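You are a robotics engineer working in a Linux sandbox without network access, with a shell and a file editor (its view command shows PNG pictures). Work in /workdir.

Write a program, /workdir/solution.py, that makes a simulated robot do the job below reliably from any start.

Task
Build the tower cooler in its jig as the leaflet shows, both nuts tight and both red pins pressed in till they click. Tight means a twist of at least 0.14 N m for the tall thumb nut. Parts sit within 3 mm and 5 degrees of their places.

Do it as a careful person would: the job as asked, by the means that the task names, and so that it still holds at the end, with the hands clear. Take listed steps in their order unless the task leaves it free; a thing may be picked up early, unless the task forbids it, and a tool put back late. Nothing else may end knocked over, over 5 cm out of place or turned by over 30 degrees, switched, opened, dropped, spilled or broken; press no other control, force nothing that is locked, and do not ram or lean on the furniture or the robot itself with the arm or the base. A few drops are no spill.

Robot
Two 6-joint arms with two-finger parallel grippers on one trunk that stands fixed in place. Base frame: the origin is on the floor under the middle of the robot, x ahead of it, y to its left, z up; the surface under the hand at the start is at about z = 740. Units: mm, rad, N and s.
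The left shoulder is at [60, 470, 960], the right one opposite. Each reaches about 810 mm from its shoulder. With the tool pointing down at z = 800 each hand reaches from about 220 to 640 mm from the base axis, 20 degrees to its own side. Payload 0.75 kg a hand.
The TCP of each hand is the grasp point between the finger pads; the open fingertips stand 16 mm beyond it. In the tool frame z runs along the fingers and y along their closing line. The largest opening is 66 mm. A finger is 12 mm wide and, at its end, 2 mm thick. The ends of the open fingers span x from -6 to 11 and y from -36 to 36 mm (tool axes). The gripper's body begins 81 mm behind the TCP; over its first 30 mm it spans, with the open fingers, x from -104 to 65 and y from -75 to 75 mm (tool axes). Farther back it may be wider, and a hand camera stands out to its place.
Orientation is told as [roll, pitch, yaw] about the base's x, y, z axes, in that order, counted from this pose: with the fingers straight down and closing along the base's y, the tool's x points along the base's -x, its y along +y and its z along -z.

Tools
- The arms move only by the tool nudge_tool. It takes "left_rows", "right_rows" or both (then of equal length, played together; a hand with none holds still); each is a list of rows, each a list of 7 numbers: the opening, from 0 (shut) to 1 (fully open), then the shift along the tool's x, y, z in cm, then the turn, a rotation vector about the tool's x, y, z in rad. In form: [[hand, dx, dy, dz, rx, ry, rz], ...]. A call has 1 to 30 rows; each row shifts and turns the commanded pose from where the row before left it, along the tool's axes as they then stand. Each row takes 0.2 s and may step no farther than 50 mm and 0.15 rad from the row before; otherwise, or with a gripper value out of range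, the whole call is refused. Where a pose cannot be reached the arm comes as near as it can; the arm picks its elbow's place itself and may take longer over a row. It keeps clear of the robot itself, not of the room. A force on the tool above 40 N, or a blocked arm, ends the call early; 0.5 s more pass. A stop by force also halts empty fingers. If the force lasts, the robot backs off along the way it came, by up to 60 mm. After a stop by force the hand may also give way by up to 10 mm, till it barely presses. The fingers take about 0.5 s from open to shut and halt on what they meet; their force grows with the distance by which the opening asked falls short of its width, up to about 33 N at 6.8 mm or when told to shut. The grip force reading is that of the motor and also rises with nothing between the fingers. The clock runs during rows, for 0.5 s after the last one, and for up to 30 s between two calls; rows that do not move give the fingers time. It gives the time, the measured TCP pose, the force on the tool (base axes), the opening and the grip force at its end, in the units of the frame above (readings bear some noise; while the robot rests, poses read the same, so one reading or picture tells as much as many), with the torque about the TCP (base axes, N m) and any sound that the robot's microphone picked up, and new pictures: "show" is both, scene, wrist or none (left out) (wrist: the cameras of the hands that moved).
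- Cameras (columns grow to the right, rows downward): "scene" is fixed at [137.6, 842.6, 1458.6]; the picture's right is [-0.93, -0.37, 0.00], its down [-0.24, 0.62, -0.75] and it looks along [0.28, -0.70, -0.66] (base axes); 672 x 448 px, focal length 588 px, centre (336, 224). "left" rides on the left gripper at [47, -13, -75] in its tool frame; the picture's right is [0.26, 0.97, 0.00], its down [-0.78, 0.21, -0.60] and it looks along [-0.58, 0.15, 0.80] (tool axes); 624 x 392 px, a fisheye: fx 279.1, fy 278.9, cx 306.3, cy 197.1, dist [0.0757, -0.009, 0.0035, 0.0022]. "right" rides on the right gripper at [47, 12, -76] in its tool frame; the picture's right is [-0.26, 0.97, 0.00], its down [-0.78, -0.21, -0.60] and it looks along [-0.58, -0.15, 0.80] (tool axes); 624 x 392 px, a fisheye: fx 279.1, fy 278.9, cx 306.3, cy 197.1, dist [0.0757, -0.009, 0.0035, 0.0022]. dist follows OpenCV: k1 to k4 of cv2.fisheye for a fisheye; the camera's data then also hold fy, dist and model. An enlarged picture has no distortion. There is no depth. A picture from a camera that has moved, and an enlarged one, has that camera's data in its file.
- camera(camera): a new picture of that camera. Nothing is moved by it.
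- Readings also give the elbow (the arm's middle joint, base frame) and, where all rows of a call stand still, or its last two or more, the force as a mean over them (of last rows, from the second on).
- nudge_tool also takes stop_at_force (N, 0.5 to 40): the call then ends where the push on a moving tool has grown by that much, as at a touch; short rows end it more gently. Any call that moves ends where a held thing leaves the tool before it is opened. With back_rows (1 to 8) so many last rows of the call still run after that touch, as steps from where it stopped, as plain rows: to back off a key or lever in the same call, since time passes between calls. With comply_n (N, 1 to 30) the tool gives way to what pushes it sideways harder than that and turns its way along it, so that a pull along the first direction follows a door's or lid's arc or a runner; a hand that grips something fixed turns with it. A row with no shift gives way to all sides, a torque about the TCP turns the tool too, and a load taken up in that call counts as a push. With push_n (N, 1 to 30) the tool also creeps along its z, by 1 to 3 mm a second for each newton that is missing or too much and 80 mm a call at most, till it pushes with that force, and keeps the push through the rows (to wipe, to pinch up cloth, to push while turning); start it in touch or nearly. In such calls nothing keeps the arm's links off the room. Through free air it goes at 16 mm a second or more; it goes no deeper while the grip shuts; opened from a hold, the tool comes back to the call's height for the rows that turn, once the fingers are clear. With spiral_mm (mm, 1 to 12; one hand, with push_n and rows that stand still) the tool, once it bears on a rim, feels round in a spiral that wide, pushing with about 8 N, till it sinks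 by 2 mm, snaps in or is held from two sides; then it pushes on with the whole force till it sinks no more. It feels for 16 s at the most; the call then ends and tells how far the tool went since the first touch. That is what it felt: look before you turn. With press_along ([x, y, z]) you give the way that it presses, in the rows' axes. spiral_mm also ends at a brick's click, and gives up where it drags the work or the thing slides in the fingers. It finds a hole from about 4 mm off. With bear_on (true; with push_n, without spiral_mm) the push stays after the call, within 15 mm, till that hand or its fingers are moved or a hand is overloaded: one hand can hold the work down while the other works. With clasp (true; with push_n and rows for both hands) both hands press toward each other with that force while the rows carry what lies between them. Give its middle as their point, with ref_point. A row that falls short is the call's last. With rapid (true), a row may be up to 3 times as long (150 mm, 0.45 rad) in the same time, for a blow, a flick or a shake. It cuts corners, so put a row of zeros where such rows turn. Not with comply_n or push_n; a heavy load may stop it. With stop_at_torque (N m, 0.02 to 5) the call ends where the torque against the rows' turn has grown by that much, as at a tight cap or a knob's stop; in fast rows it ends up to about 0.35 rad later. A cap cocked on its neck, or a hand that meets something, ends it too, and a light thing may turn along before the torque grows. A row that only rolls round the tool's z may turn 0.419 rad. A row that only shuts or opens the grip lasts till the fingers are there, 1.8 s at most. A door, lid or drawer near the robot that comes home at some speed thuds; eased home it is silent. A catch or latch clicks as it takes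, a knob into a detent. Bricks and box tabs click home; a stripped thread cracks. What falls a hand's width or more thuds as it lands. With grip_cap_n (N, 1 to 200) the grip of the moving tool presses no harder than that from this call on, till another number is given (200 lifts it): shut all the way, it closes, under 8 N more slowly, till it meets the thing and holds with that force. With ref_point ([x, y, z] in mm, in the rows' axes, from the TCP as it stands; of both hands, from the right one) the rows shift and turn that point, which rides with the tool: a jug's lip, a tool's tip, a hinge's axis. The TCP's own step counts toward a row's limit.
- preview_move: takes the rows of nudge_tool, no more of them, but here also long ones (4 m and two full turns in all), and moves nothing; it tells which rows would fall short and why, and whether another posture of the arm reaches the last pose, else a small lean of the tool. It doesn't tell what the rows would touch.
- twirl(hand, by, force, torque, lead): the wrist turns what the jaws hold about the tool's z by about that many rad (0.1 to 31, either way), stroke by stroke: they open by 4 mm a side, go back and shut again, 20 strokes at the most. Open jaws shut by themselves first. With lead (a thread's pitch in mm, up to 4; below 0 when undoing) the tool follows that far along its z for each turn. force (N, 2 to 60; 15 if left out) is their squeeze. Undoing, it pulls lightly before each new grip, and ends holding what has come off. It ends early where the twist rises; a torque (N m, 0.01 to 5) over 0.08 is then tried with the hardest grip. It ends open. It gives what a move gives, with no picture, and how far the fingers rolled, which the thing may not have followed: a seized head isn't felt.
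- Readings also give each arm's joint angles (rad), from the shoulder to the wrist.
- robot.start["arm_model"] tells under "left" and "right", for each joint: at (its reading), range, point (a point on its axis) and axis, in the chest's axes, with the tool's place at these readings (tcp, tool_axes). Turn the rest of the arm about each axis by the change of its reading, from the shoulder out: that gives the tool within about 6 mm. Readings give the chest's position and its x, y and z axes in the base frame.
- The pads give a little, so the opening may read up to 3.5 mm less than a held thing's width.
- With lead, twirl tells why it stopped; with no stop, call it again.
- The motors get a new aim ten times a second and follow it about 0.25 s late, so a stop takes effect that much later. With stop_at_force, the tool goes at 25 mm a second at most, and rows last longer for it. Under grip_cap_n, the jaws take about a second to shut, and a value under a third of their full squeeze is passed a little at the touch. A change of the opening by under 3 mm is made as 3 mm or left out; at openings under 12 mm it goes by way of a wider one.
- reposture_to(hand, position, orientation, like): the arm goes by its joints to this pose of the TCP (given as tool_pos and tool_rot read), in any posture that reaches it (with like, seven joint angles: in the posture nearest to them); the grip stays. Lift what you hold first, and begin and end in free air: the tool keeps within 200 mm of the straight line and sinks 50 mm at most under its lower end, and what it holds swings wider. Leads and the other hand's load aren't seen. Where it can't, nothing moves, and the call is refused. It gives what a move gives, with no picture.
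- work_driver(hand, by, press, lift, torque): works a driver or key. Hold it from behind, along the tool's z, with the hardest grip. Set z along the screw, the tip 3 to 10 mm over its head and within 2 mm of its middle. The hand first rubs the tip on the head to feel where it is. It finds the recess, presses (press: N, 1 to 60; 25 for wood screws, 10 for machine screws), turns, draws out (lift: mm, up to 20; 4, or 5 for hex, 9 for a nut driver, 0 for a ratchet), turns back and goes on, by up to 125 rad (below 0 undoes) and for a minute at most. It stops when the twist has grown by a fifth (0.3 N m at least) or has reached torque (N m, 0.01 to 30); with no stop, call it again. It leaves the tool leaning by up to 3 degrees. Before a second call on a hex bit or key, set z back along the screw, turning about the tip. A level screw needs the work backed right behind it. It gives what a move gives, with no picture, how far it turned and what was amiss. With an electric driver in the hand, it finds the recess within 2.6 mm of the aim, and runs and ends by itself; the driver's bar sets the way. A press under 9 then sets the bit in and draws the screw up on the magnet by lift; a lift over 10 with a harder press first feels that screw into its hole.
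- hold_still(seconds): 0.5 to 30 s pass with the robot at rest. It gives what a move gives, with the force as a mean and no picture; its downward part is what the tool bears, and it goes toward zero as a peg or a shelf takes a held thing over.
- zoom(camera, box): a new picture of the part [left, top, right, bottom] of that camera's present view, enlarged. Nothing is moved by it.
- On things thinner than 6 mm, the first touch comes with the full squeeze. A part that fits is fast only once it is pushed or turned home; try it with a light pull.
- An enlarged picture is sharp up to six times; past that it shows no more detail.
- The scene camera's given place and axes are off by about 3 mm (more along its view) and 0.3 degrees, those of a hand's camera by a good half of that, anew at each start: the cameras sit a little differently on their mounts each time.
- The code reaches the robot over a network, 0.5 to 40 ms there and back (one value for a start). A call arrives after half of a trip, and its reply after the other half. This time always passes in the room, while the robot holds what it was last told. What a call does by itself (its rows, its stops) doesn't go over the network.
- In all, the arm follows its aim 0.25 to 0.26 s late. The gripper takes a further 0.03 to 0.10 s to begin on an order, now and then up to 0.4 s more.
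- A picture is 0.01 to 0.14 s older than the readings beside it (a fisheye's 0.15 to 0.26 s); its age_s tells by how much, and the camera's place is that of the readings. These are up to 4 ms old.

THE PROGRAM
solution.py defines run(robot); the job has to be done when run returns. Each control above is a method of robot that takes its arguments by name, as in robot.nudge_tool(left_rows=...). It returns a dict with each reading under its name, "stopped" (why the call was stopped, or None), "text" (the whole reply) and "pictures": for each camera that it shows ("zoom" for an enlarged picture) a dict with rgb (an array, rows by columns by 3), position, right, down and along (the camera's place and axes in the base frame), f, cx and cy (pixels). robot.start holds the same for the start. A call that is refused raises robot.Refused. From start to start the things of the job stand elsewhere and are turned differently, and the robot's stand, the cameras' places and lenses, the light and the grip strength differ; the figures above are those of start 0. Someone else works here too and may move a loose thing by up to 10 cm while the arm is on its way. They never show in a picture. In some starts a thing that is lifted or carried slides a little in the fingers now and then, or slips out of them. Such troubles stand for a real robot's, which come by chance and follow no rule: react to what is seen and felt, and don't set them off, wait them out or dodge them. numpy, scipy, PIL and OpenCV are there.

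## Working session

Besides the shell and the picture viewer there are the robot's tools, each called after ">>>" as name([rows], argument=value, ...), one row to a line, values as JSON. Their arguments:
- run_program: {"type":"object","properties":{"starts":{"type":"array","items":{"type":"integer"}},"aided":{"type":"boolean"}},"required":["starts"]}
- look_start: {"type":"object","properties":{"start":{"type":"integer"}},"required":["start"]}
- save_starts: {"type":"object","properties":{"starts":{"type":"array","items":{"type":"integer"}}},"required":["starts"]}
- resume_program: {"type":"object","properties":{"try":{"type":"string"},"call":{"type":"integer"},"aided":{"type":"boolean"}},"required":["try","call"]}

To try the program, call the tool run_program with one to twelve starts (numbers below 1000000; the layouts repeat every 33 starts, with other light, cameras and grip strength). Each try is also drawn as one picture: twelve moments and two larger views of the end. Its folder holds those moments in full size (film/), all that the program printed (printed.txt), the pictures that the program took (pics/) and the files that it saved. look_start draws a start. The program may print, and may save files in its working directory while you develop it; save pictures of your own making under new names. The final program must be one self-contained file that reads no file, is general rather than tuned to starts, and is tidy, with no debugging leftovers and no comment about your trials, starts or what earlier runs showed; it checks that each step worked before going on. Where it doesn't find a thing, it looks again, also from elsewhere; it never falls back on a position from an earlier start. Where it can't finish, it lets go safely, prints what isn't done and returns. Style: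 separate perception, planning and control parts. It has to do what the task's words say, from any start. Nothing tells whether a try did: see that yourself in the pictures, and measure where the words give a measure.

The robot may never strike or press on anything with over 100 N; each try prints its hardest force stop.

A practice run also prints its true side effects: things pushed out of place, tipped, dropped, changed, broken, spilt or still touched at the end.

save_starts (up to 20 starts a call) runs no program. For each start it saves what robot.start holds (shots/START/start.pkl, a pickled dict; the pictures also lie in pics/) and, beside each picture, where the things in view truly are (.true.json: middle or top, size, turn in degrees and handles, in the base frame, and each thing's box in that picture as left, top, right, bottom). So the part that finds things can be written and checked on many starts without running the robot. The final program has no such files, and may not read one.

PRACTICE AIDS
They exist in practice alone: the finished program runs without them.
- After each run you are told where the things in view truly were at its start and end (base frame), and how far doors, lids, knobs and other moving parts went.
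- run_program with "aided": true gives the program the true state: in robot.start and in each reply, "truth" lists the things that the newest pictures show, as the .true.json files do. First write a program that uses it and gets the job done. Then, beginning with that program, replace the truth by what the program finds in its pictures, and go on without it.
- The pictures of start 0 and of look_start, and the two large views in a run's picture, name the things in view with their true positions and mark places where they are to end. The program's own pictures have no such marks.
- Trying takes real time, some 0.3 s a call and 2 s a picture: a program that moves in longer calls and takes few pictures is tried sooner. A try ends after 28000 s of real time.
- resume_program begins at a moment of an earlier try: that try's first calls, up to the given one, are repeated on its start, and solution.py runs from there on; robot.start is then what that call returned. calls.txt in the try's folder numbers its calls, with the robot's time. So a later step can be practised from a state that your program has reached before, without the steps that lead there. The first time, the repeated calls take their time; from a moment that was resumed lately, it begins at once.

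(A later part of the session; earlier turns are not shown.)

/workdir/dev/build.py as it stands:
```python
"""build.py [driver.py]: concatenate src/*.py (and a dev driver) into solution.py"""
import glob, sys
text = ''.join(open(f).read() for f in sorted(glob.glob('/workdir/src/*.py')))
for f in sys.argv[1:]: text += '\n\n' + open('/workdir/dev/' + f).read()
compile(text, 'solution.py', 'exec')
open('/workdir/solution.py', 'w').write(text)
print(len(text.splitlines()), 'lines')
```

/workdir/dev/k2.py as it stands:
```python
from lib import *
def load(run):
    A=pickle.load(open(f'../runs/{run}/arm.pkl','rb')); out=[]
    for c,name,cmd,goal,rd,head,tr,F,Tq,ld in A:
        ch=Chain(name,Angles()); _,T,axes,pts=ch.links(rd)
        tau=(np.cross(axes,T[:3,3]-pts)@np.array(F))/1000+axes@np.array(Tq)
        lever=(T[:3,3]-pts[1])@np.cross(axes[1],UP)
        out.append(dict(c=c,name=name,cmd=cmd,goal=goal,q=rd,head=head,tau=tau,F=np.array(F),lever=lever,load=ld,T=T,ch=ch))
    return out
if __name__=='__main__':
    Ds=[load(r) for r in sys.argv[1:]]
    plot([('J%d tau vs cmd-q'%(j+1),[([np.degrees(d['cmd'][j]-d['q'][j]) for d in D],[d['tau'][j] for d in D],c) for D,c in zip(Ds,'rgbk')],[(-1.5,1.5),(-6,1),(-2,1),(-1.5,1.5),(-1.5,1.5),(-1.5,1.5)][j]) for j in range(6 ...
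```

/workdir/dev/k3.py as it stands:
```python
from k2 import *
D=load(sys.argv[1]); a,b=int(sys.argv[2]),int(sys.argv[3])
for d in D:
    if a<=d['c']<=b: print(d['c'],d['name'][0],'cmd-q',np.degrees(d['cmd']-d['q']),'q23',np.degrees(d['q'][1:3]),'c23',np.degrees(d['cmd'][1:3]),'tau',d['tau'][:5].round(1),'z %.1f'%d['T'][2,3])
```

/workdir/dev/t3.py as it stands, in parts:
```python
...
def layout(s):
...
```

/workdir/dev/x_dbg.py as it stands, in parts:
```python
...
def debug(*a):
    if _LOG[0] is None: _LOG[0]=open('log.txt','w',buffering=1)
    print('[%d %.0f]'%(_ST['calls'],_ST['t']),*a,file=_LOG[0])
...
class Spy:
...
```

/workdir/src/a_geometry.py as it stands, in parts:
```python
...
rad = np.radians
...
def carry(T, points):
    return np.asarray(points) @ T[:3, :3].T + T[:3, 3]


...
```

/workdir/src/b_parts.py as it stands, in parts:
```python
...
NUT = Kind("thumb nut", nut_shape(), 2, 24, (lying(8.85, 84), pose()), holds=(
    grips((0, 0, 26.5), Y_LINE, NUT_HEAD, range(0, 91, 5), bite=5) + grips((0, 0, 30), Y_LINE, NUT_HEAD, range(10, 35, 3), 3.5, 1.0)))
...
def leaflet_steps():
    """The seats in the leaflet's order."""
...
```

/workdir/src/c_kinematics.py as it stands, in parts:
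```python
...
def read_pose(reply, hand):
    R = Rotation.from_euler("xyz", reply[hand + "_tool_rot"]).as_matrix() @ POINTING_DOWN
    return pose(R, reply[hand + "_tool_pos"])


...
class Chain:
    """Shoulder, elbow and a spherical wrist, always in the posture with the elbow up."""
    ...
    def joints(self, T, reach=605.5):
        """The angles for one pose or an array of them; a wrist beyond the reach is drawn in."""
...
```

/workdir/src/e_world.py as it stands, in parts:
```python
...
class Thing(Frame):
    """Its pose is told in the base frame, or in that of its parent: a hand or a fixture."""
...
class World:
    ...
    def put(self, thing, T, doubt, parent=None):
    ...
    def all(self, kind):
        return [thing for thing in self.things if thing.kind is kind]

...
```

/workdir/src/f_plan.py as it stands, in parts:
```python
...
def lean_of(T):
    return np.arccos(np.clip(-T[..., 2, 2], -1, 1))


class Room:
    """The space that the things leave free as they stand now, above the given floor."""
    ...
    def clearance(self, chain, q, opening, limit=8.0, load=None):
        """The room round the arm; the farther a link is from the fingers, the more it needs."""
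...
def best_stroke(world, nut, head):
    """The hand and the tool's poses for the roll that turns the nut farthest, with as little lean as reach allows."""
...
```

```bash
cd /workdir; dev/lg 015 4 | awk '/^\[313/{p=1} p' | grep -v eased | grep -v '^ ' | cut -c1-150 | head -30; dev/lg 015 7 | grep -A2 STOPPED | cut -c1-200; ls runs/015_start7/film; cd dev; python3 k3.py 015_start7 318 327 | cut -c1-200;  python3 k3.py 015_start4 330 336 | cut -c1-200
```

```text
[313 540] jig fit 0.58 500 [ 460.07 -102.98 739.94]
[313 540] seated fit 0.54 198 [-0.8 0.1 1. -0.3 0.2 0. ]
[313 540] stroke 2.5 32.0
[313 540] screw right 119.99999999999999 0.27548658271566057
[315 544] jig fit 0.54 288 [ 460.03 -102.95 739.94]
[321 552] wrung 0.33 0.019 [ 0.6 0.9 1.9 -0.2 0. 58.8] 20.9 9.6 [0.4 1.6 0.6]
[322 556] wrung 0.67 0.01 [-0.2 -0.7 1.8 0.1 -0.1 58.9] 20.7 11.9 [ 1.6 2.3 -0.2]
[324 570] wrung 1.67 0.061 [ 0.5 0. 1.2 0. -0.2 58.5] 20.7 11.8 [1.5 1.1 1. ]
[326 584] wrung 2.67 0.03 [ 0.3 -0.4 0.6 0. -0.2 58.8] 20.7 12.1 [ 2.2 2.7 -0.1]
[328 598] wrung 3.67 0.041 [-0.4 -0.9 0.2 -0.1 -0.1 58.5] 20.9 11.8 [-0.3 -1.1 -0.8]
[330 611] wrung 4.67 0.018 [-0.4 -0.8 0. -0.1 -0.1 58.7] 21.2 12.5 [-1.5 -1.8 0.4]
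[332 624] wrung 5.67 0.031 [-0.5 -1.1 0.1 0. -0. 58.5] 21.4 13.8 [ 1.4 0.2 -0.8]
[334 633] EXTRA nudge_tool {'stopped in row 4 (right hand)': 'the held thing left the tool; the commanded pose is now the measured one'}
[334 633] STOPPED nudge_tool stopped in row 4 (right hand): the held thing left the tool; the commanded pose is now the measured one
[335 634] Traceback (most recent call last):
<run_path>.Mishap: the right arm was stopped: stopped in row 4 (right hand): the held thing left the tool; the commanded pose is now the measured one

[325 647] STOPPED nudge_tool stopped in row 28 (left hand): the held thing left the tool; the commanded pose is now the measured one
[326 648] Traceback (most recent call last):
 File "solution.py", line 2241, in run
00_0s.png
01_29s.png
02_55s.png
03_93s.png
04_119s.png
05_149s.png
06_205s.png
07_265s.png
08_341s.png
09_429s.png
10_535s.png
11_648s.png
318 l cmd-q [-0.06 -1.36 -0.56 -0.01  0.05 -1.18] q23 [49.81 58.96] c23 [48.45 58.39] tau [-0.2  0.2  0.3  0.   0.2] z 811.4
319 l cmd-q [ 0.01 -1.48 -0.3   0.17 -1.14 -0.87] q23 [49.93 58.69] c23 [48.45 58.39] tau [-0.5 -1.9  0.6 -0.2  1.6] z 811.5
320 l cmd-q [-0.01 -1.3  -0.52  0.1  -0.58 -1.68] q23 [49.74 58.91] c23 [48.45 58.39] tau [0.1 0.2 1.2 0.1 1.1] z 812.2
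321 l cmd-q [ -0.03  -1.49  -0.6    0.16   0.12 -33.45] q23 [49.94 58.99] c23 [48.45 58.39] tau [-0.2  0.4  1.   0.   0.7] z 810.0
322 l cmd-q [-0.05 -1.49 -0.58  0.12 -0.43 -1.1 ] q23 [49.94 58.98] c23 [48.45 58.39] tau [-0.4 -1.3  0.6 -0.1  1.2] z 810.0
323 l cmd-q [-0.02 -1.44 -0.5   0.17 -0.62 -1.71] q23 [49.89 58.89] c23 [48.44 58.39] tau [0.1 1.  1.7 0.1 1.1] z 810.9
324 l cmd-q [-0.01 -1.41 -0.5  -0.06  0.   -1.41] q23 [49.85 58.89] c23 [48.44 58.39] tau [-0.2  0.6  0.5  0.   0.2] z 811.3
325 l cmd-q [ -0.1   -1.38  -0.9    0.    -0.77 -22.58] q23 [49.82 59.29] c23 [48.44 58.39] tau [-0.3 -3.  -1.9 -0.1 -0.3] z 809.5
330 r cmd-q [ 0.07 -1.44 -0.56  0.06  0.16  1.38] q23 [39.8  78.77] c23 [38.37 78.21] tau [-0.   0.   0.5  0.   0.3] z 808.6
331 r cmd-q [ 0.09 -1.48 -0.51 -0.01  0.02 53.29] q23 [39.85 78.72] c23 [38.37 78.21] tau [-0.3 -0.4 -0.3 -0.2 -0.1] z 808.4
332 r cmd-q [ 0.12 -1.49 -0.49  0.02  0.03  1.56] q23 [39.85 78.7 ] c23 [38.37 78.21] tau [-0.4  0.1 -0.3 -0.2 -0.3] z 808.5
333 r cmd-q [-0.34 -1.31 -0.78 -0.16  0.09 53.68] q23 [39.67 78.99] c23 [38.37 78.21] tau [ 1.2 -0.5  0.4  0.3  0.5] z 808.7
334 r cmd-q [-0.76 -1.41 -0.6  -0.82  0.4   2.06] q23 [39.77 78.81] c23 [38.37 78.21] tau [-0.  -0.3 -0.9  0.  -0.5] z 808.7
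```

```bash
cd /workdir; dev/lg 015 7 | awk '/^\[304/{p=1} p' | grep wrung | cut -c1-150; cd dev; python3 - <<'EOF'
from t3 import *
for s in (16,5,2,7,1,8):
    out=[]
    w,jig,tm=layout(s)
    for seat in leaflet_steps()[:7]:
        cands=[t for t in w.all(seat.kind) if t.parent is not jig] or [Thing(NUT,None)]
        t=w.put(cands[0],seat.home,np.zeros((6,6)),jig)
        if seat.kind is NUT and seat.T[0,3]>0: far,fs=t,seat
    for reach in (599,593,587,581,572):
        Chain.REACH=reach
        h,tools=best_stroke(w,far,carry(jig.T@fs.home,(0,0,30)))
        out.append(f'{reach}: {5*(len(tools)-1)} lean {np.degrees(lean_of(tools[0])):.0f} room {min(Room(w,[far],spare=-1.5).clearance(h.chain,h.chain.joints(T),27,4) for T in tools):.1f}' if h else 'none')
    Chain.REACH=599
    print(s,jig.T[:2,3],' | '.join(out))
EOF
```

```text
[304 515] wrung 0.53 -0.009 [ 0.5 -0.5 -1.3 -0. 0. 47.1] 21.0 18.3 [ 1.4 -1.7 0.3]
[306 526] wrung 1.32 0.051 [ 0.5 -0.4 -1.4 0. -0.1 47.3] 20.6 15.8 [-2.5 2.8 -0.8]
[308 540] wrung 2.11 0.083 [ 0.6 -0.4 -1.5 0. -0.1 47.1] 21.0 19.0 [0.3 0.2 0.7]
[310 552] wrung 2.9 0.043 [ 0.2 -0.8 -2.6 0.1 -0.2 46.8] 20.6 16.2 [-3. 4.2 0. ]
[312 564] wrung 3.69 0.042 [ 1. -0.2 -0.6 -0.1 0.1 46.8] 21.0 19.3 [-2.2 2.5 -1.1]
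[314 576] wrung 4.49 0.023 [ 0.7 -0.3 -1.3 -0. 0. 46.9] 20.6 16.3 [-1.3 3.6 0.2]
[316 589] wrung 5.28 0.025 [ 0.5 -0.5 -1.1 -0. -0.2 46.9] 21.0 18.4 [-0.2 0.2 -0.4]
[318 600] wrung 6.07 0.131 [ 0.3 -0.5 -1.6 0. -0.2 46.4] 20.6 16.0 [-0.3 0.9 -0.2]
[320 614] wrung 6.86 0.199 [ 1.6 1.1 -2.4 -0.1 0.4 45.9] 21.0 18.1 [-2.9 3.8 1.3]
[322 626] wrung 7.65 0.089 [ 2. 1. -0.2 -0.1 0.5 46.5] 20.6 15.5 [-2.6 5.3 3.9]
[324 638] wrung 8.44 0.159 [ 0.2 -0.2 -1.5 0.1 -0.1 46.1] 21.0 16.3 [-0.2 0.5 -0.9]
16 [510.   0.] 599: 25 lean 27 room -0.5 | 593: 25 lean 29 room 0.4 | none | none | none
5 [460.   0.] 599: 25 lean 16 room 3.0 | 593: 25 lean 18 room 2.9 | 587: 25 lean 20 room 2.9 | 581: 30 lean 22 room 0.9 | 572: 30 lean 24 room 0.6
2 [460. -50.] 599: 85 lean 8 room 2.5 | 593: 80 lean 9 room 2.8 | 587: 75 lean 10 room 2.6 | 581: 65 lean 12 room 2.6 | 572: 25 lean 14 room 3.0
7 [410.   0.] 599: 85 lean 8 room 2.6 | 593: 80 lean 9 room 3.0 | 587: 75 lean 10 room 2.6 | 581: 70 lean 12 room 2.6 | 572: 30 lean 14 room 3.6
1 [ 460. -100.] 599: 70 lean 0 room 2.6 | 593: 70 lean 0 room 2.6 | 587: 95 lean 2 room 3.0 | 581: 95 lean 5 room 2.6 | 572: 85 lean 6 room 3.1
8 [ 510. -150.] 599: 95 lean 2 room 3.0 | 593: 90 lean 4 room 3.3 | 587: 90 lean 5 room 2.7 | 581: 85 lean 8 room 2.5 | 572: 80 lean 9 room 2.8
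```

```bash
cd /workdir; dev/lg 014 7 | grep -v eased | tail -42 | grep -v -e EXTRA -e STOPPED | cut -c1-220; dev/lg 013 7 | grep -v eased | tail -12 | cut -c1-200
```

```text
[323 536] turned 18 0.2 29 6.6 stopped in row 19 (l [ 7.2 7.9 18.6 -1.8 2. 42.5] [ 1.9 -2.2 -0.2] [-0.12 0.17 -0.02] 27.6 0.8
[324 541] turned 18 0.3 28 4.6 stopped in row 19 (l [ 6.4 9.4 21.9 -1.7 2.1 43.6] [ 6. -4.8 3.5] [-0.22 0.27 -0.14] 18.2 0.9
[325 546] turned 18 0.45 28 5.0 stopped in row 16 (l [ 7.5 8.4 19.8 -1.8 2.1 40.1] [-2.7 1.8 -1.1] [ 0.08 -0.1 -0.02] 18.2 1.8
[326 549] turned 0 0.2 28 3.4 stopped in row 10 (l [ 8.4 6.6 18.8 -1.8 1.7 15.4] [ 3.2 -3.8 1.2] [-0.16 -0.04 0.14] 17.1 33.2
[327 555] turned 0 0.3 27 5.7 stopped in row 17 (l [10. 12.1 18.5 -2.7 3.3 42.9] [-4.8 5.3 2.9] [-0.04 -0.12 -0.12] 13.6 33.0
[328 560] turned 0 0.45 28 4.5 stopped in row 17 (l [12.3 13.3 19.9 -2.9 3.7 34.7] [-3.5 4.7 0. ] [ 0.27 0.19 -0.1 ] 12.9 33.4
[329 563] turned 0 0.6 28 3.8 stopped in row 12 (l [18.1 11.2 16.3 -3.2 3.8 25.5] [-1.3 2. 3.8] [ 0.04 -0.19 -0.03] 0.0 25.5
[330 567] turned 0 1.0 28 3.7 stopped in row 11 (l [17.4 9.5 11.2 -2.8 3.4 22.1] [-5.9 6.8 -3.6] [0.11 0.02 0.06] 0.0 24.2
[331 571] turned 0 1.5 27 3.6 stopped in row 10 (l [16.7 7.9 8.5 -2.3 3.4 20.4] [ 3.6 -3.4 2.4] [-0.13 0.07 0. ] 0.0 25.1
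[332 574] turned 0 0.2 27 3.2 stopped in row 9 (le [15.8 6.2 3.3 -2.2 3.2 18.5] [ 0.9 -0.6 0.6] [-0.03 0.07 -0. ] 0.0 25.5
[332 574] t: 573.9
left_tool_pos: [448.7, -3.4, 806.2]
left_tool_rot: [-0.156, 0.032, -0.119]
left_force: [0.9, -0.6, 0.6]
left_torque: [0.04, 0.07, -0.01]
left_width: 0.0
left_grasp_force: 25.5
left_joint angles: [0.838, 1.141, 0.0, 0.522, 0.14, 1.401, 0.703]
left_elbow: [259.0, 249.1, 1030.9]
right_tool_pos: [255.6, -468.5, 1028.1]
right_tool_rot: [0.031, 0.005, -1.0]
right_force: [0.1, 0.4, -0.4]
right_t
[364 802] jig fit 0.41 169 [405.77 0.43 740.14]
[364 802] nut k110 0.55 [-1. -0.3 -2. -1.3 -0. -0.7]
[366 809] turned 112 28 7.4 None [ 5. -12.9 -7.5 -0.7 1.3 6.4] [ 7.6 -4.5 4.1] [0.03, 0.08, -0.02] 29.0
[367 817] turned 114 28 7.7 None [ 2.2 -13.6 -7.3 -1. 1. 6.3] [ 7.3 -2.4 4.8] [0.05, 0.15, -0.12] 28.3
[368 824] turned 116 28 7.4 None [ 1.8 -13.5 -7.5 -0.8 1.2 6.3] [ 9.3 -3.4 3.9] [0.01, 0.14, -0.06] 28.7
[369 831] turned 118 28 6.7 None [ 1.8 -13.1 -7.5 -0.8 1.1 6.1] [ 6.7 -2.3 3.5] [0.01, 0.15, -0.1] 28.3
[370 838] turned 120 28 7.1 None [ 1.9 -12.9 -7.8 -0.9 1.1 6.3] [ 9.1 -3.2 3.7] [0.03, 0.13, -0.05] 28.0
[371 838] jig fit 0.58 161 [405.74 0.46 740.14]
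[371 838] nut k120 0.59 [-1.1 -0.2 -1.8 -1.4 -0.3 -0.9]
[373 838] jig fit 0.55 157 [405.74 0.47 740.14]
[373 838] nut end 0.59 [-1. -0.2 -1.9 -1.4 -0.3 -0.9]
[374 838] CHECKPOINT 7 call 374 cpu 6 wall 669
```

```bash
cd /workdir; dev/lg 014 7 | grep turned | sed -n '16,31p' | cut -c1-170; grep -o "MuJoCo\|friction[^.]*\." runs/014_start7/log.txt | head -3
```

```text
[307 478] turned 18 0.2 14 4.1 None [-0.1 2.7 9.3 -0.3 0.5 89.9] [ 4.1 -2.7 6.4] [ 0.08 0.12 -0.02] 20.6 15.3
[309 482] turned 18 0.2 14 4.2 None [ 0.2 3.1 9.7 -0.4 0.7 90.3] [-2. 1.1 0.3] [-0.03 0.04 -0.04] 20.6 15.6
[310 486] turned 18 0.2 14 4.1 None [-0.4 3.1 11.9 -0.3 0.5 89.6] [ 5.7 -4.6 6.1] [ 0.05 0.16 -0.06] 20.6 15.4
[311 490] turned 18 0.2 14 4.1 None [ 0.3 3.3 10.2 -0.3 0.9 89.8] [-5.5 7.2 0.3] [-0.13 -0.15 -0.02] 20.6 17.0
[312 494] turned 18 0.2 14 4.2 None [ 0.4 2.9 10.3 -0.4 0.6 90. ] [ 2. -2.5 0.2] [ 0.1 0.09 -0.05] 20.6 14.7
[313 499] turned 18 0.2 14 4.6 None [-0.5 5.3 17.2 -0.4 0.9 90.1] [ 7.7 -7. 1.3] [ 0.05 0.09 -0.02] 18.5 5.7
[314 503] turned 18 0.2 14 4.1 None [ 1.4 3.5 10.6 -0.4 1.1 89.7] [-0.7 2. -1.5] [ 0.08 0.1 -0.04] 19.9 9.8
[315 507] turned 18 0.2 14 4.1 None [ 0.8 3.1 10.8 -0.5 0.8 90.1] [ 4.1 -3.7 -1.5] [ 0.14 0.1 -0.07] 19.9 13.8
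[316 511] turned 18 0.2 14 4.1 None [-0.1 3.4 9.4 -0.3 0.9 90. ] [-2.8 4.5 0.7] [ 0.05 0.02 -0.05] 20.6 17.9
[318 516] turned 18 0.2 14 4.5 None [ 0.1 5.2 15.1 -0.5 0.9 90. ] [ 2.4 -2.1 1.7] [ 0.06 0.08 -0.02] 19.9 12.2
[319 521] turned 18 0.2 14 5.6 None [-0.5 6.8 13.5 -0.8 1.4 89. ] [ 2.5 -2.9 4.6] [-0.03 0.48 -0.3 ] 19.9 12.0
[320 526] turned 18 0.2 14 4.7 None [-0.4 6.8 13. -0.9 1.6 89.5] [-10.1 10.9 -0.3] [-0.25 0.14 -0.32] 19.9 11.9
[321 530] turned 18 0.2 14 3.8 stopped in row 13 (l [ 3.9 6.5 17.5 -1.1 1.5 48.3] [ 3.8 -4.4 0.3] [-0.12 0.11 0.04] 19.2 8.2
[323 536] turned 18 0.2 29 6.6 stopped in row 19 (l [ 7.2 7.9 18.6 -1.8 2. 42.5] [ 1.9 -2.2 -0.2] [-0.12 0.17 -0.02] 27.6 0.8
[324 541] turned 18 0.3 28 4.6 stopped in row 19 (l [ 6.4 9.4 21.9 -1.7 2.1 43.6] [ 6. -4.8 3.5] [-0.22 0.27 -0.14] 18.2 0.9
[325 546] turned 18 0.45 28 5.0 stopped in row 16 (l [ 7.5 8.4 19.8 -1.8 2.1 40.1] [-2.7 1.8 -1.1] [ 0.08 -0.1 -0.02] 18.2 1.8
```

```bash
cd /workdir; cat > dev/x_tq.py <<'EOF'
def run(robot):
    robot=Spy(robot); st={}
    def rep(tag,r):
        R=read_pose(r,'right')[:3,:3]; j6=np.degrees(r['right_joint angles'][6])
        debug(tag,'j6 %.1f'%j6,'tw %.2f'%-(np.array(r['right_torque'])@R)[2],'w',r['right_width'],'g',r['right_grasp_force'],'z',r['right_tool_pos'][2],(r['stopped'] or '')[:70]); st['j6']=j6; return r
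    def go(tag,rows,**k): return rep(tag,robot.nudge_tool(right_rows=rows,**k))
    def roll(a,op,pace=20): n=int(abs(a)/pace)+1; return [[op/66,0,0,0,0,0,rad(a/n)]]*n
    def still(op): return [[op/66,0,0,0,0,0,0]]
    rep('start',robot.start); end=st['j6']
    def regrip(op,back): go('regrip',still(28)+roll(end-back-st['j6'],28)+still(28)+still(op))
    regrip(18,120); go('full',roll(120,18)+still(18))
    for s in range(2):
        regrip(18,120)
        for k in range(12):
            r=go('10',roll(10,18))
    regrip(18,60)
    for k in range(8): go('1',roll(1,18))
    for k in range(3): rep('hold',robot.hold_still(seconds=1))
    regrip(0,60)
    for k in range(10): go('1 full',roll(1,0))
    for k in range(3): rep('hold',robot.hold_still(seconds=1))
    for lim in (.2,.3,.45,.7):
        regrip(0,60); go('stop %g'%lim,roll(30,0,2),stop_at_torque=lim)
    regrip(28,60)
    r=rep('twirl',robot.twirl(hand='right',by=1,torque=.2,lead=1)); debug(r['text'][:300].replace('\n',' '),'...',r['text'][-300:].replace('\n',' '))
EOF
python3 dev/build.py x_dbg.py x_tq.py
```

```text
2257 lines
```

>>> resume_program(try="015_start4", call=332)

```text
start 4: the program ran to its end; ended at 709 s after 64 calls; force stops 0; side effects: none; picture: runs/018_start4/film.png
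truly, at the start (base frame, mm): grooved base middle [296.0, -24.0, 755.0], turned -116.0 degrees; u-shaped heat pipe middle [493.0, -300.0, 799.0], turned -90.0 degrees; u-shaped heat pipe middle [531.0, -300.0, 799.0], turned -90.0 degrees; u-shaped heat pipe middle [567.0, -300.0, 799.0], turned -90.0 degrees; clamp bridge middle [442.0, -453.0, 758.0], turned 10.0 degrees; copper fin pack middle [481.0, 276.0, 744.0], turned 154.0 degrees; copper fin pack middle [284.0, 115.0, 744.0], turned -78.0 degrees; aluminium fin pack middle [381.0, 136.0, 744.0], turned 97.0 degrees; aluminium fin pack middle [505.0, 169.0, 744.0], turned -80.0 degrees; aluminium fin pack middle [347.0, 328.0, 744.0], turned -93.0 degrees; aluminium fin pack middle [328.0, -167.0, 744.0], turned -161.0 degrees; aluminium fin pack middle [553.0, 53.0, 744.0], turned 167.0 degrees; top cover middle [666.0, 289.0, 748.0], turned -36.0 degrees; clip-on fan middle [373.0, -275.0, 781.0], turned -39.0 degrees; clip-on fan middle [683.0, -487.0, 781.0], turned -165.0 degrees; tall thumb nut middle [372.0, -401.0, 751.0], turned -131.0 degrees
truly, at the end (base frame, mm): grooved base middle [460.0, -100.0, 763.0], turned 89.0 degrees; clamp bridge middle [460.0, -100.0, 770.0], turned 89.0 degrees; copper fin pack middle [481.0, 276.0, 744.0], turned 154.0 degrees; copper fin pack middle [284.0, 115.0, 744.0], turned -78.0 degrees; aluminium fin pack middle [381.0, 136.0, 744.0], turned 97.0 degrees; aluminium fin pack middle [505.0, 169.0, 744.0], turned -80.0 degrees; aluminium fin pack middle [347.0, 328.0, 744.0], turned -93.0 degrees; aluminium fin pack middle [328.0, -167.0, 744.0], turned -161.0 degrees; aluminium fin pack middle [553.0, 53.0, 744.0], turned 167.0 degrees; top cover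 middle [666.0, 289.0, 748.0], turned -36.0 degrees; clip-on fan middle [373.0, -275.0, 781.0], turned -39.0 degrees; clip-on fan middle [683.0, -487.0, 781.0], turned -165.0 degrees; tall thumb nut middle [676.0, -167.0, 751.0], turned 176.0 degrees; push pin middle [483.0, -227.0, 746.0], turned 54.0 degrees; push pin middle [268.0, -266.0, 746.0], turned 121.0 degrees; cooler leaflet middle [787.0, -104.0, 873.0], turned -94.0 degrees
```

```bash
cd /workdir; dev/lg 018 4 | grep -v STOPPED | cut -c1-130 | sed 's/^\[\([0-9]*\) [0-9]*\]/\1/'; tail -1 runs/018_start4/log.txt
```

```text
0 start j6 106.6 tw 0.03 w 21.4 g 13.7 z 808.7 
1 regrip j6 -12.9 tw -0.02 w 21.4 g 14.2 z 808.1 
2 full j6 107.0 tw 0.02 w 21.4 g 14.0 z 808.3 
3 regrip j6 -13.4 tw -0.03 w 21.4 g 14.0 z 808.5 
4 10 j6 -4.1 tw 0.05 w 21.4 g 14.0 z 808.5 
5 10 j6 6.0 tw 0.10 w 21.4 g 12.9 z 808.5 
6 10 j6 16.1 tw 0.06 w 20.9 g 13.2 z 808.9 
7 10 j6 26.0 tw 0.15 w 20.9 g 12.8 z 808.9 
8 10 j6 35.8 tw 0.16 w 20.9 g 13.0 z 808.9 
9 10 j6 45.7 tw 0.15 w 21.4 g 13.6 z 809.0 
10 10 j6 55.8 tw 0.14 w 20.5 g 12.4 z 808.8 
11 10 j6 66.1 tw 0.02 w 20.0 g 8.2 z 808.8 
12 10 j6 76.1 tw 0.03 w 18.6 g 5.1 z 808.8 
13 EXTRA nudge_tool {'stopped in row 1 (right hand)': 'the held thing left the tool; the commanded pose is now the measured 
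13 10 j6 86.1 tw 0.01 w 20.9 g 7.3 z 809.2 stopped in row 1 (right hand): the held thing left the tool; the comma
14 10 j6 95.1 tw 0.14 w 20.9 g 12.3 z 809.1 
15 10 j6 105.1 tw 0.04 w 20.7 g 11.2 z 809.2 
16 regrip j6 -12.2 tw 0.04 w 21.4 g 13.7 z 809.3 
17 10 j6 -2.9 tw 0.00 w 21.2 g 13.4 z 809.3 
18 10 j6 6.9 tw 0.09 w 20.9 g 12.9 z 809.3 
19 10 j6 16.9 tw 0.16 w 21.2 g 13.5 z 809.1 
20 10 j6 27.4 tw 0.09 w 20.5 g 9.5 z 809.1 
21 10 j6 37.3 tw 0.03 w 20.0 g 8.2 z 809.2 
22 10 j6 47.0 tw 0.04 w 19.6 g 7.6 z 808.8 
23 10 j6 56.8 tw 0.10 w 19.8 g 8.0 z 808.9 
24 EXTRA nudge_tool {'stopped in row 1 (right hand)': 'the held thing left the tool; the commanded pose is now the measured 
24 10 j6 67.8 tw 0.03 w 17.7 g 0.0 z 808.6 stopped in row 1 (right hand): the held thing left the tool; the comma
25 10 j6 77.4 tw 0.02 w 17.7 g 0.0 z 808.6 
26 10 j6 87.2 tw 0.06 w 17.9 g 0.3 z 808.6 
27 10 j6 97.5 tw 0.02 w 17.9 g 0.5 z 808.6 
28 10 j6 107.1 tw 0.06 w 18.2 g 0.9 z 808.7 
29 regrip j6 47.7 tw -0.07 w 19.6 g 3.3 z 808.5 
30 1 j6 48.0 tw -0.02 w 18.6 g 1.0 z 808.8 
31 1 j6 49.3 tw 0.00 w 18.6 g 0.8 z 808.8 
32 1 j6 50.2 tw -0.01 w 18.4 g 0.4 z 809.0 
33 1 j6 51.4 tw -0.04 w 19.1 g 1.9 z 808.9 
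34 1 j6 52.4 tw -0.01 w 18.9 g 1.8 z 808.9 
35 1 j6 53.2 tw -0.02 w 18.6 g 0.9 z 808.9 
36 1 j6 54.2 tw -0.01 w 18.4 g 0.2 z 808.9 
37 1 j6 55.0 tw -0.00 w 18.4 g 0.2 z 808.9 
38 hold j6 55.0 tw 0.01 w 18.4 g 0.2 z 808.8 
39 hold j6 55.0 tw 0.02 w 18.4 g 0.4 z 808.8 
40 hold j6 55.0 tw 0.01 w 18.4 g 0.2 z 808.8 
41 regrip j6 47.3 tw -0.14 w 9.9 g 23.5 z 808.9 
42 1 full j6 47.6 tw -0.05 w 9.9 g 24.3 z 808.9 
43 1 full j6 48.6 tw -0.00 w 9.7 g 24.3 z 808.9 
44 1 full j6 49.5 tw 0.03 w 9.4 g 24.1 z 809.0 
45 1 full j6 50.7 tw 0.04 w 9.2 g 24.0 z 809.0 
46 1 full j6 51.3 tw 0.10 w 9.2 g 23.6 z 809.1 
47 1 full j6 52.1 tw 0.13 w 9.2 g 23.4 z 809.1 
48 1 full j6 52.9 tw 0.09 w 9.2 g 23.8 z 809.0 
49 EXTRA nudge_tool {'stopped in row 1 (right hand)': 'the held thing left the tool; the commanded pose is now the measured 
49 1 full j6 54.9 tw -0.01 w 0.0 g 17.1 z 809.1 stopped in row 1 (right hand): the held thing left the tool; the comma
50 1 full j6 55.7 tw 0.03 w 0.0 g 17.1 z 809.0 
51 1 full j6 56.4 tw 0.03 w 0.0 g 17.1 z 809.0 
52 hold j6 56.4 tw 0.01 w 0.0 g 17.3 z 808.9 
53 hold j6 56.6 tw 0.00 w 0.0 g 17.1 z 808.9 
54 hold j6 56.6 tw 0.00 w 0.0 g 17.0 z 808.9 
55 regrip j6 47.3 tw -0.01 w 0.0 g 19.1 z 809.0 
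56 stop 0.2 j6 76.2 tw 0.03 w 0.0 g 18.1 z 809.3 
57 regrip j6 47.2 tw -0.02 w 0.0 g 18.7 z 809.4 
58 stop 0.3 j6 77.0 tw 0.03 w 0.0 g 18.6 z 809.0 
59 regrip j6 47.0 tw -0.00 w 0.0 g 19.1 z 809.3 
60 stop 0.45 j6 76.4 tw -0.02 w 0.0 g 19.1 z 809.2 
61 regrip j6 46.9 tw -0.00 w 0.0 g 18.9 z 809.3 
62 stop 0.7 j6 76.5 tw 0.01 w 0.0 g 19.0 z 809.1 
63 regrip j6 47.3 tw -0.04 w 28.1 g 0.0 z 809.3 
64 EXTRA twirl {'fingers rolled': 0.0, 'strokes': 0}
64 twirl j6 47.2 tw 0.02 w 0.0 g 3.4 z 809.5 the jaws are shut, and hold nothing
64 t: 709.4 left_tool_pos: [258.2, 474.4, 1032.2] left_tool_rot: [0.014, -0.024, 1.04] left_force: [0.2, -1.0, -0.1] left_me
[64 709] t: 709.4 left_tool_pos: [258.2, 474.4, 1032.2] left_tool_rot: [0.014, -0.024, 1.04] left_force: [0.2, -1.0, -0.1] left_mean force: [-0.09, 0.02, 0.06] left_torque: [-0.03, -0.01, -0.01] left_width: 66.0 left_grasp_force: 0.1 left_joint angles: [0.005, -0.534, 0.0, 2.161, -0.028, 1.515, 1.047] left_e ... ht_grasp_force: 3.4 right_joint angles: [0.841, 0.693, 0.0, 1.379, 0.019, 1.089, 0.824] right_elbow: [218.0, -293.0, 1153.0] chest position: [-0.0, -0.2, 960.0] chest axes: [[1.0, 0.0, 0.0], [0.0, 1.0, 0.0], [0.0, 0.0, 1.0]] fingers rolled: 0.0 strokes: 0 stopped: the jaws are shut, and hold nothing
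```

```bash
cd /workdir; ls; ls dev src runs | head -100; wc -l src/*.py
```

```text
dev
pics
resume.txt
runs
shots
solution.py
src
start0
v
dev:
build.py
fit_al.pkl
fit_base.pkl
fit_block.pkl
fit_bridge.pkl
fit_cover.pkl
fit_cu.pkl
fit_fan.pkl
fit_jig.pkl
fit_nut.pkl
fit_rack.pkl
k1.py
k2.py
k3.py
k4.py
kin0.py
kinfit.py
lg
lib.py
m2.py
meas.py
mont.py
ortho.py
ovm.py
shapefit.py
shapes0.py
stitch.py
t1.py
t10.py
t2.py
t3.py
t4.py
t5.py
t6.py
t7.py
t8.py
t9.py
vw.py
x_body.py
x_dbg.py
x_fric.py
x_id.py
x_nut.py
x_nut2.py
x_run1.py
x_survey.py
x_tq.py

runs:
002_start0
003_start0
004_start0
005_start0
005_start1
005_start7
006_start1
006_start16
006_start17
006_start3
006_start5
006_start8
007_start1
008_start1
008_start5
008_start7
009_start1
009_start5
009_start7
010_start7
011_start7
012_start7
013_start7
014_start7
015_start18
015_start4
015_start7
015_start9
016_start7
017_start9
018_start4

src:
a_geometry.py
b_parts.py
c_kinematics.py
d_edges.py
e_world.py
e_x_find.py
f_plan.py
g_arm.py
h_scout.py
i_job.py
   235 src/a_geometry.py
   227 src/b_parts.py
    76 src/c_kinematics.py
   165 src/d_edges.py
   195 src/e_world.py
   275 src/e_x_find.py
   326 src/f_plan.py
   181 src/g_arm.py
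   146 src/h_scout.py
   326 src/i_job.py
  2152 total
```

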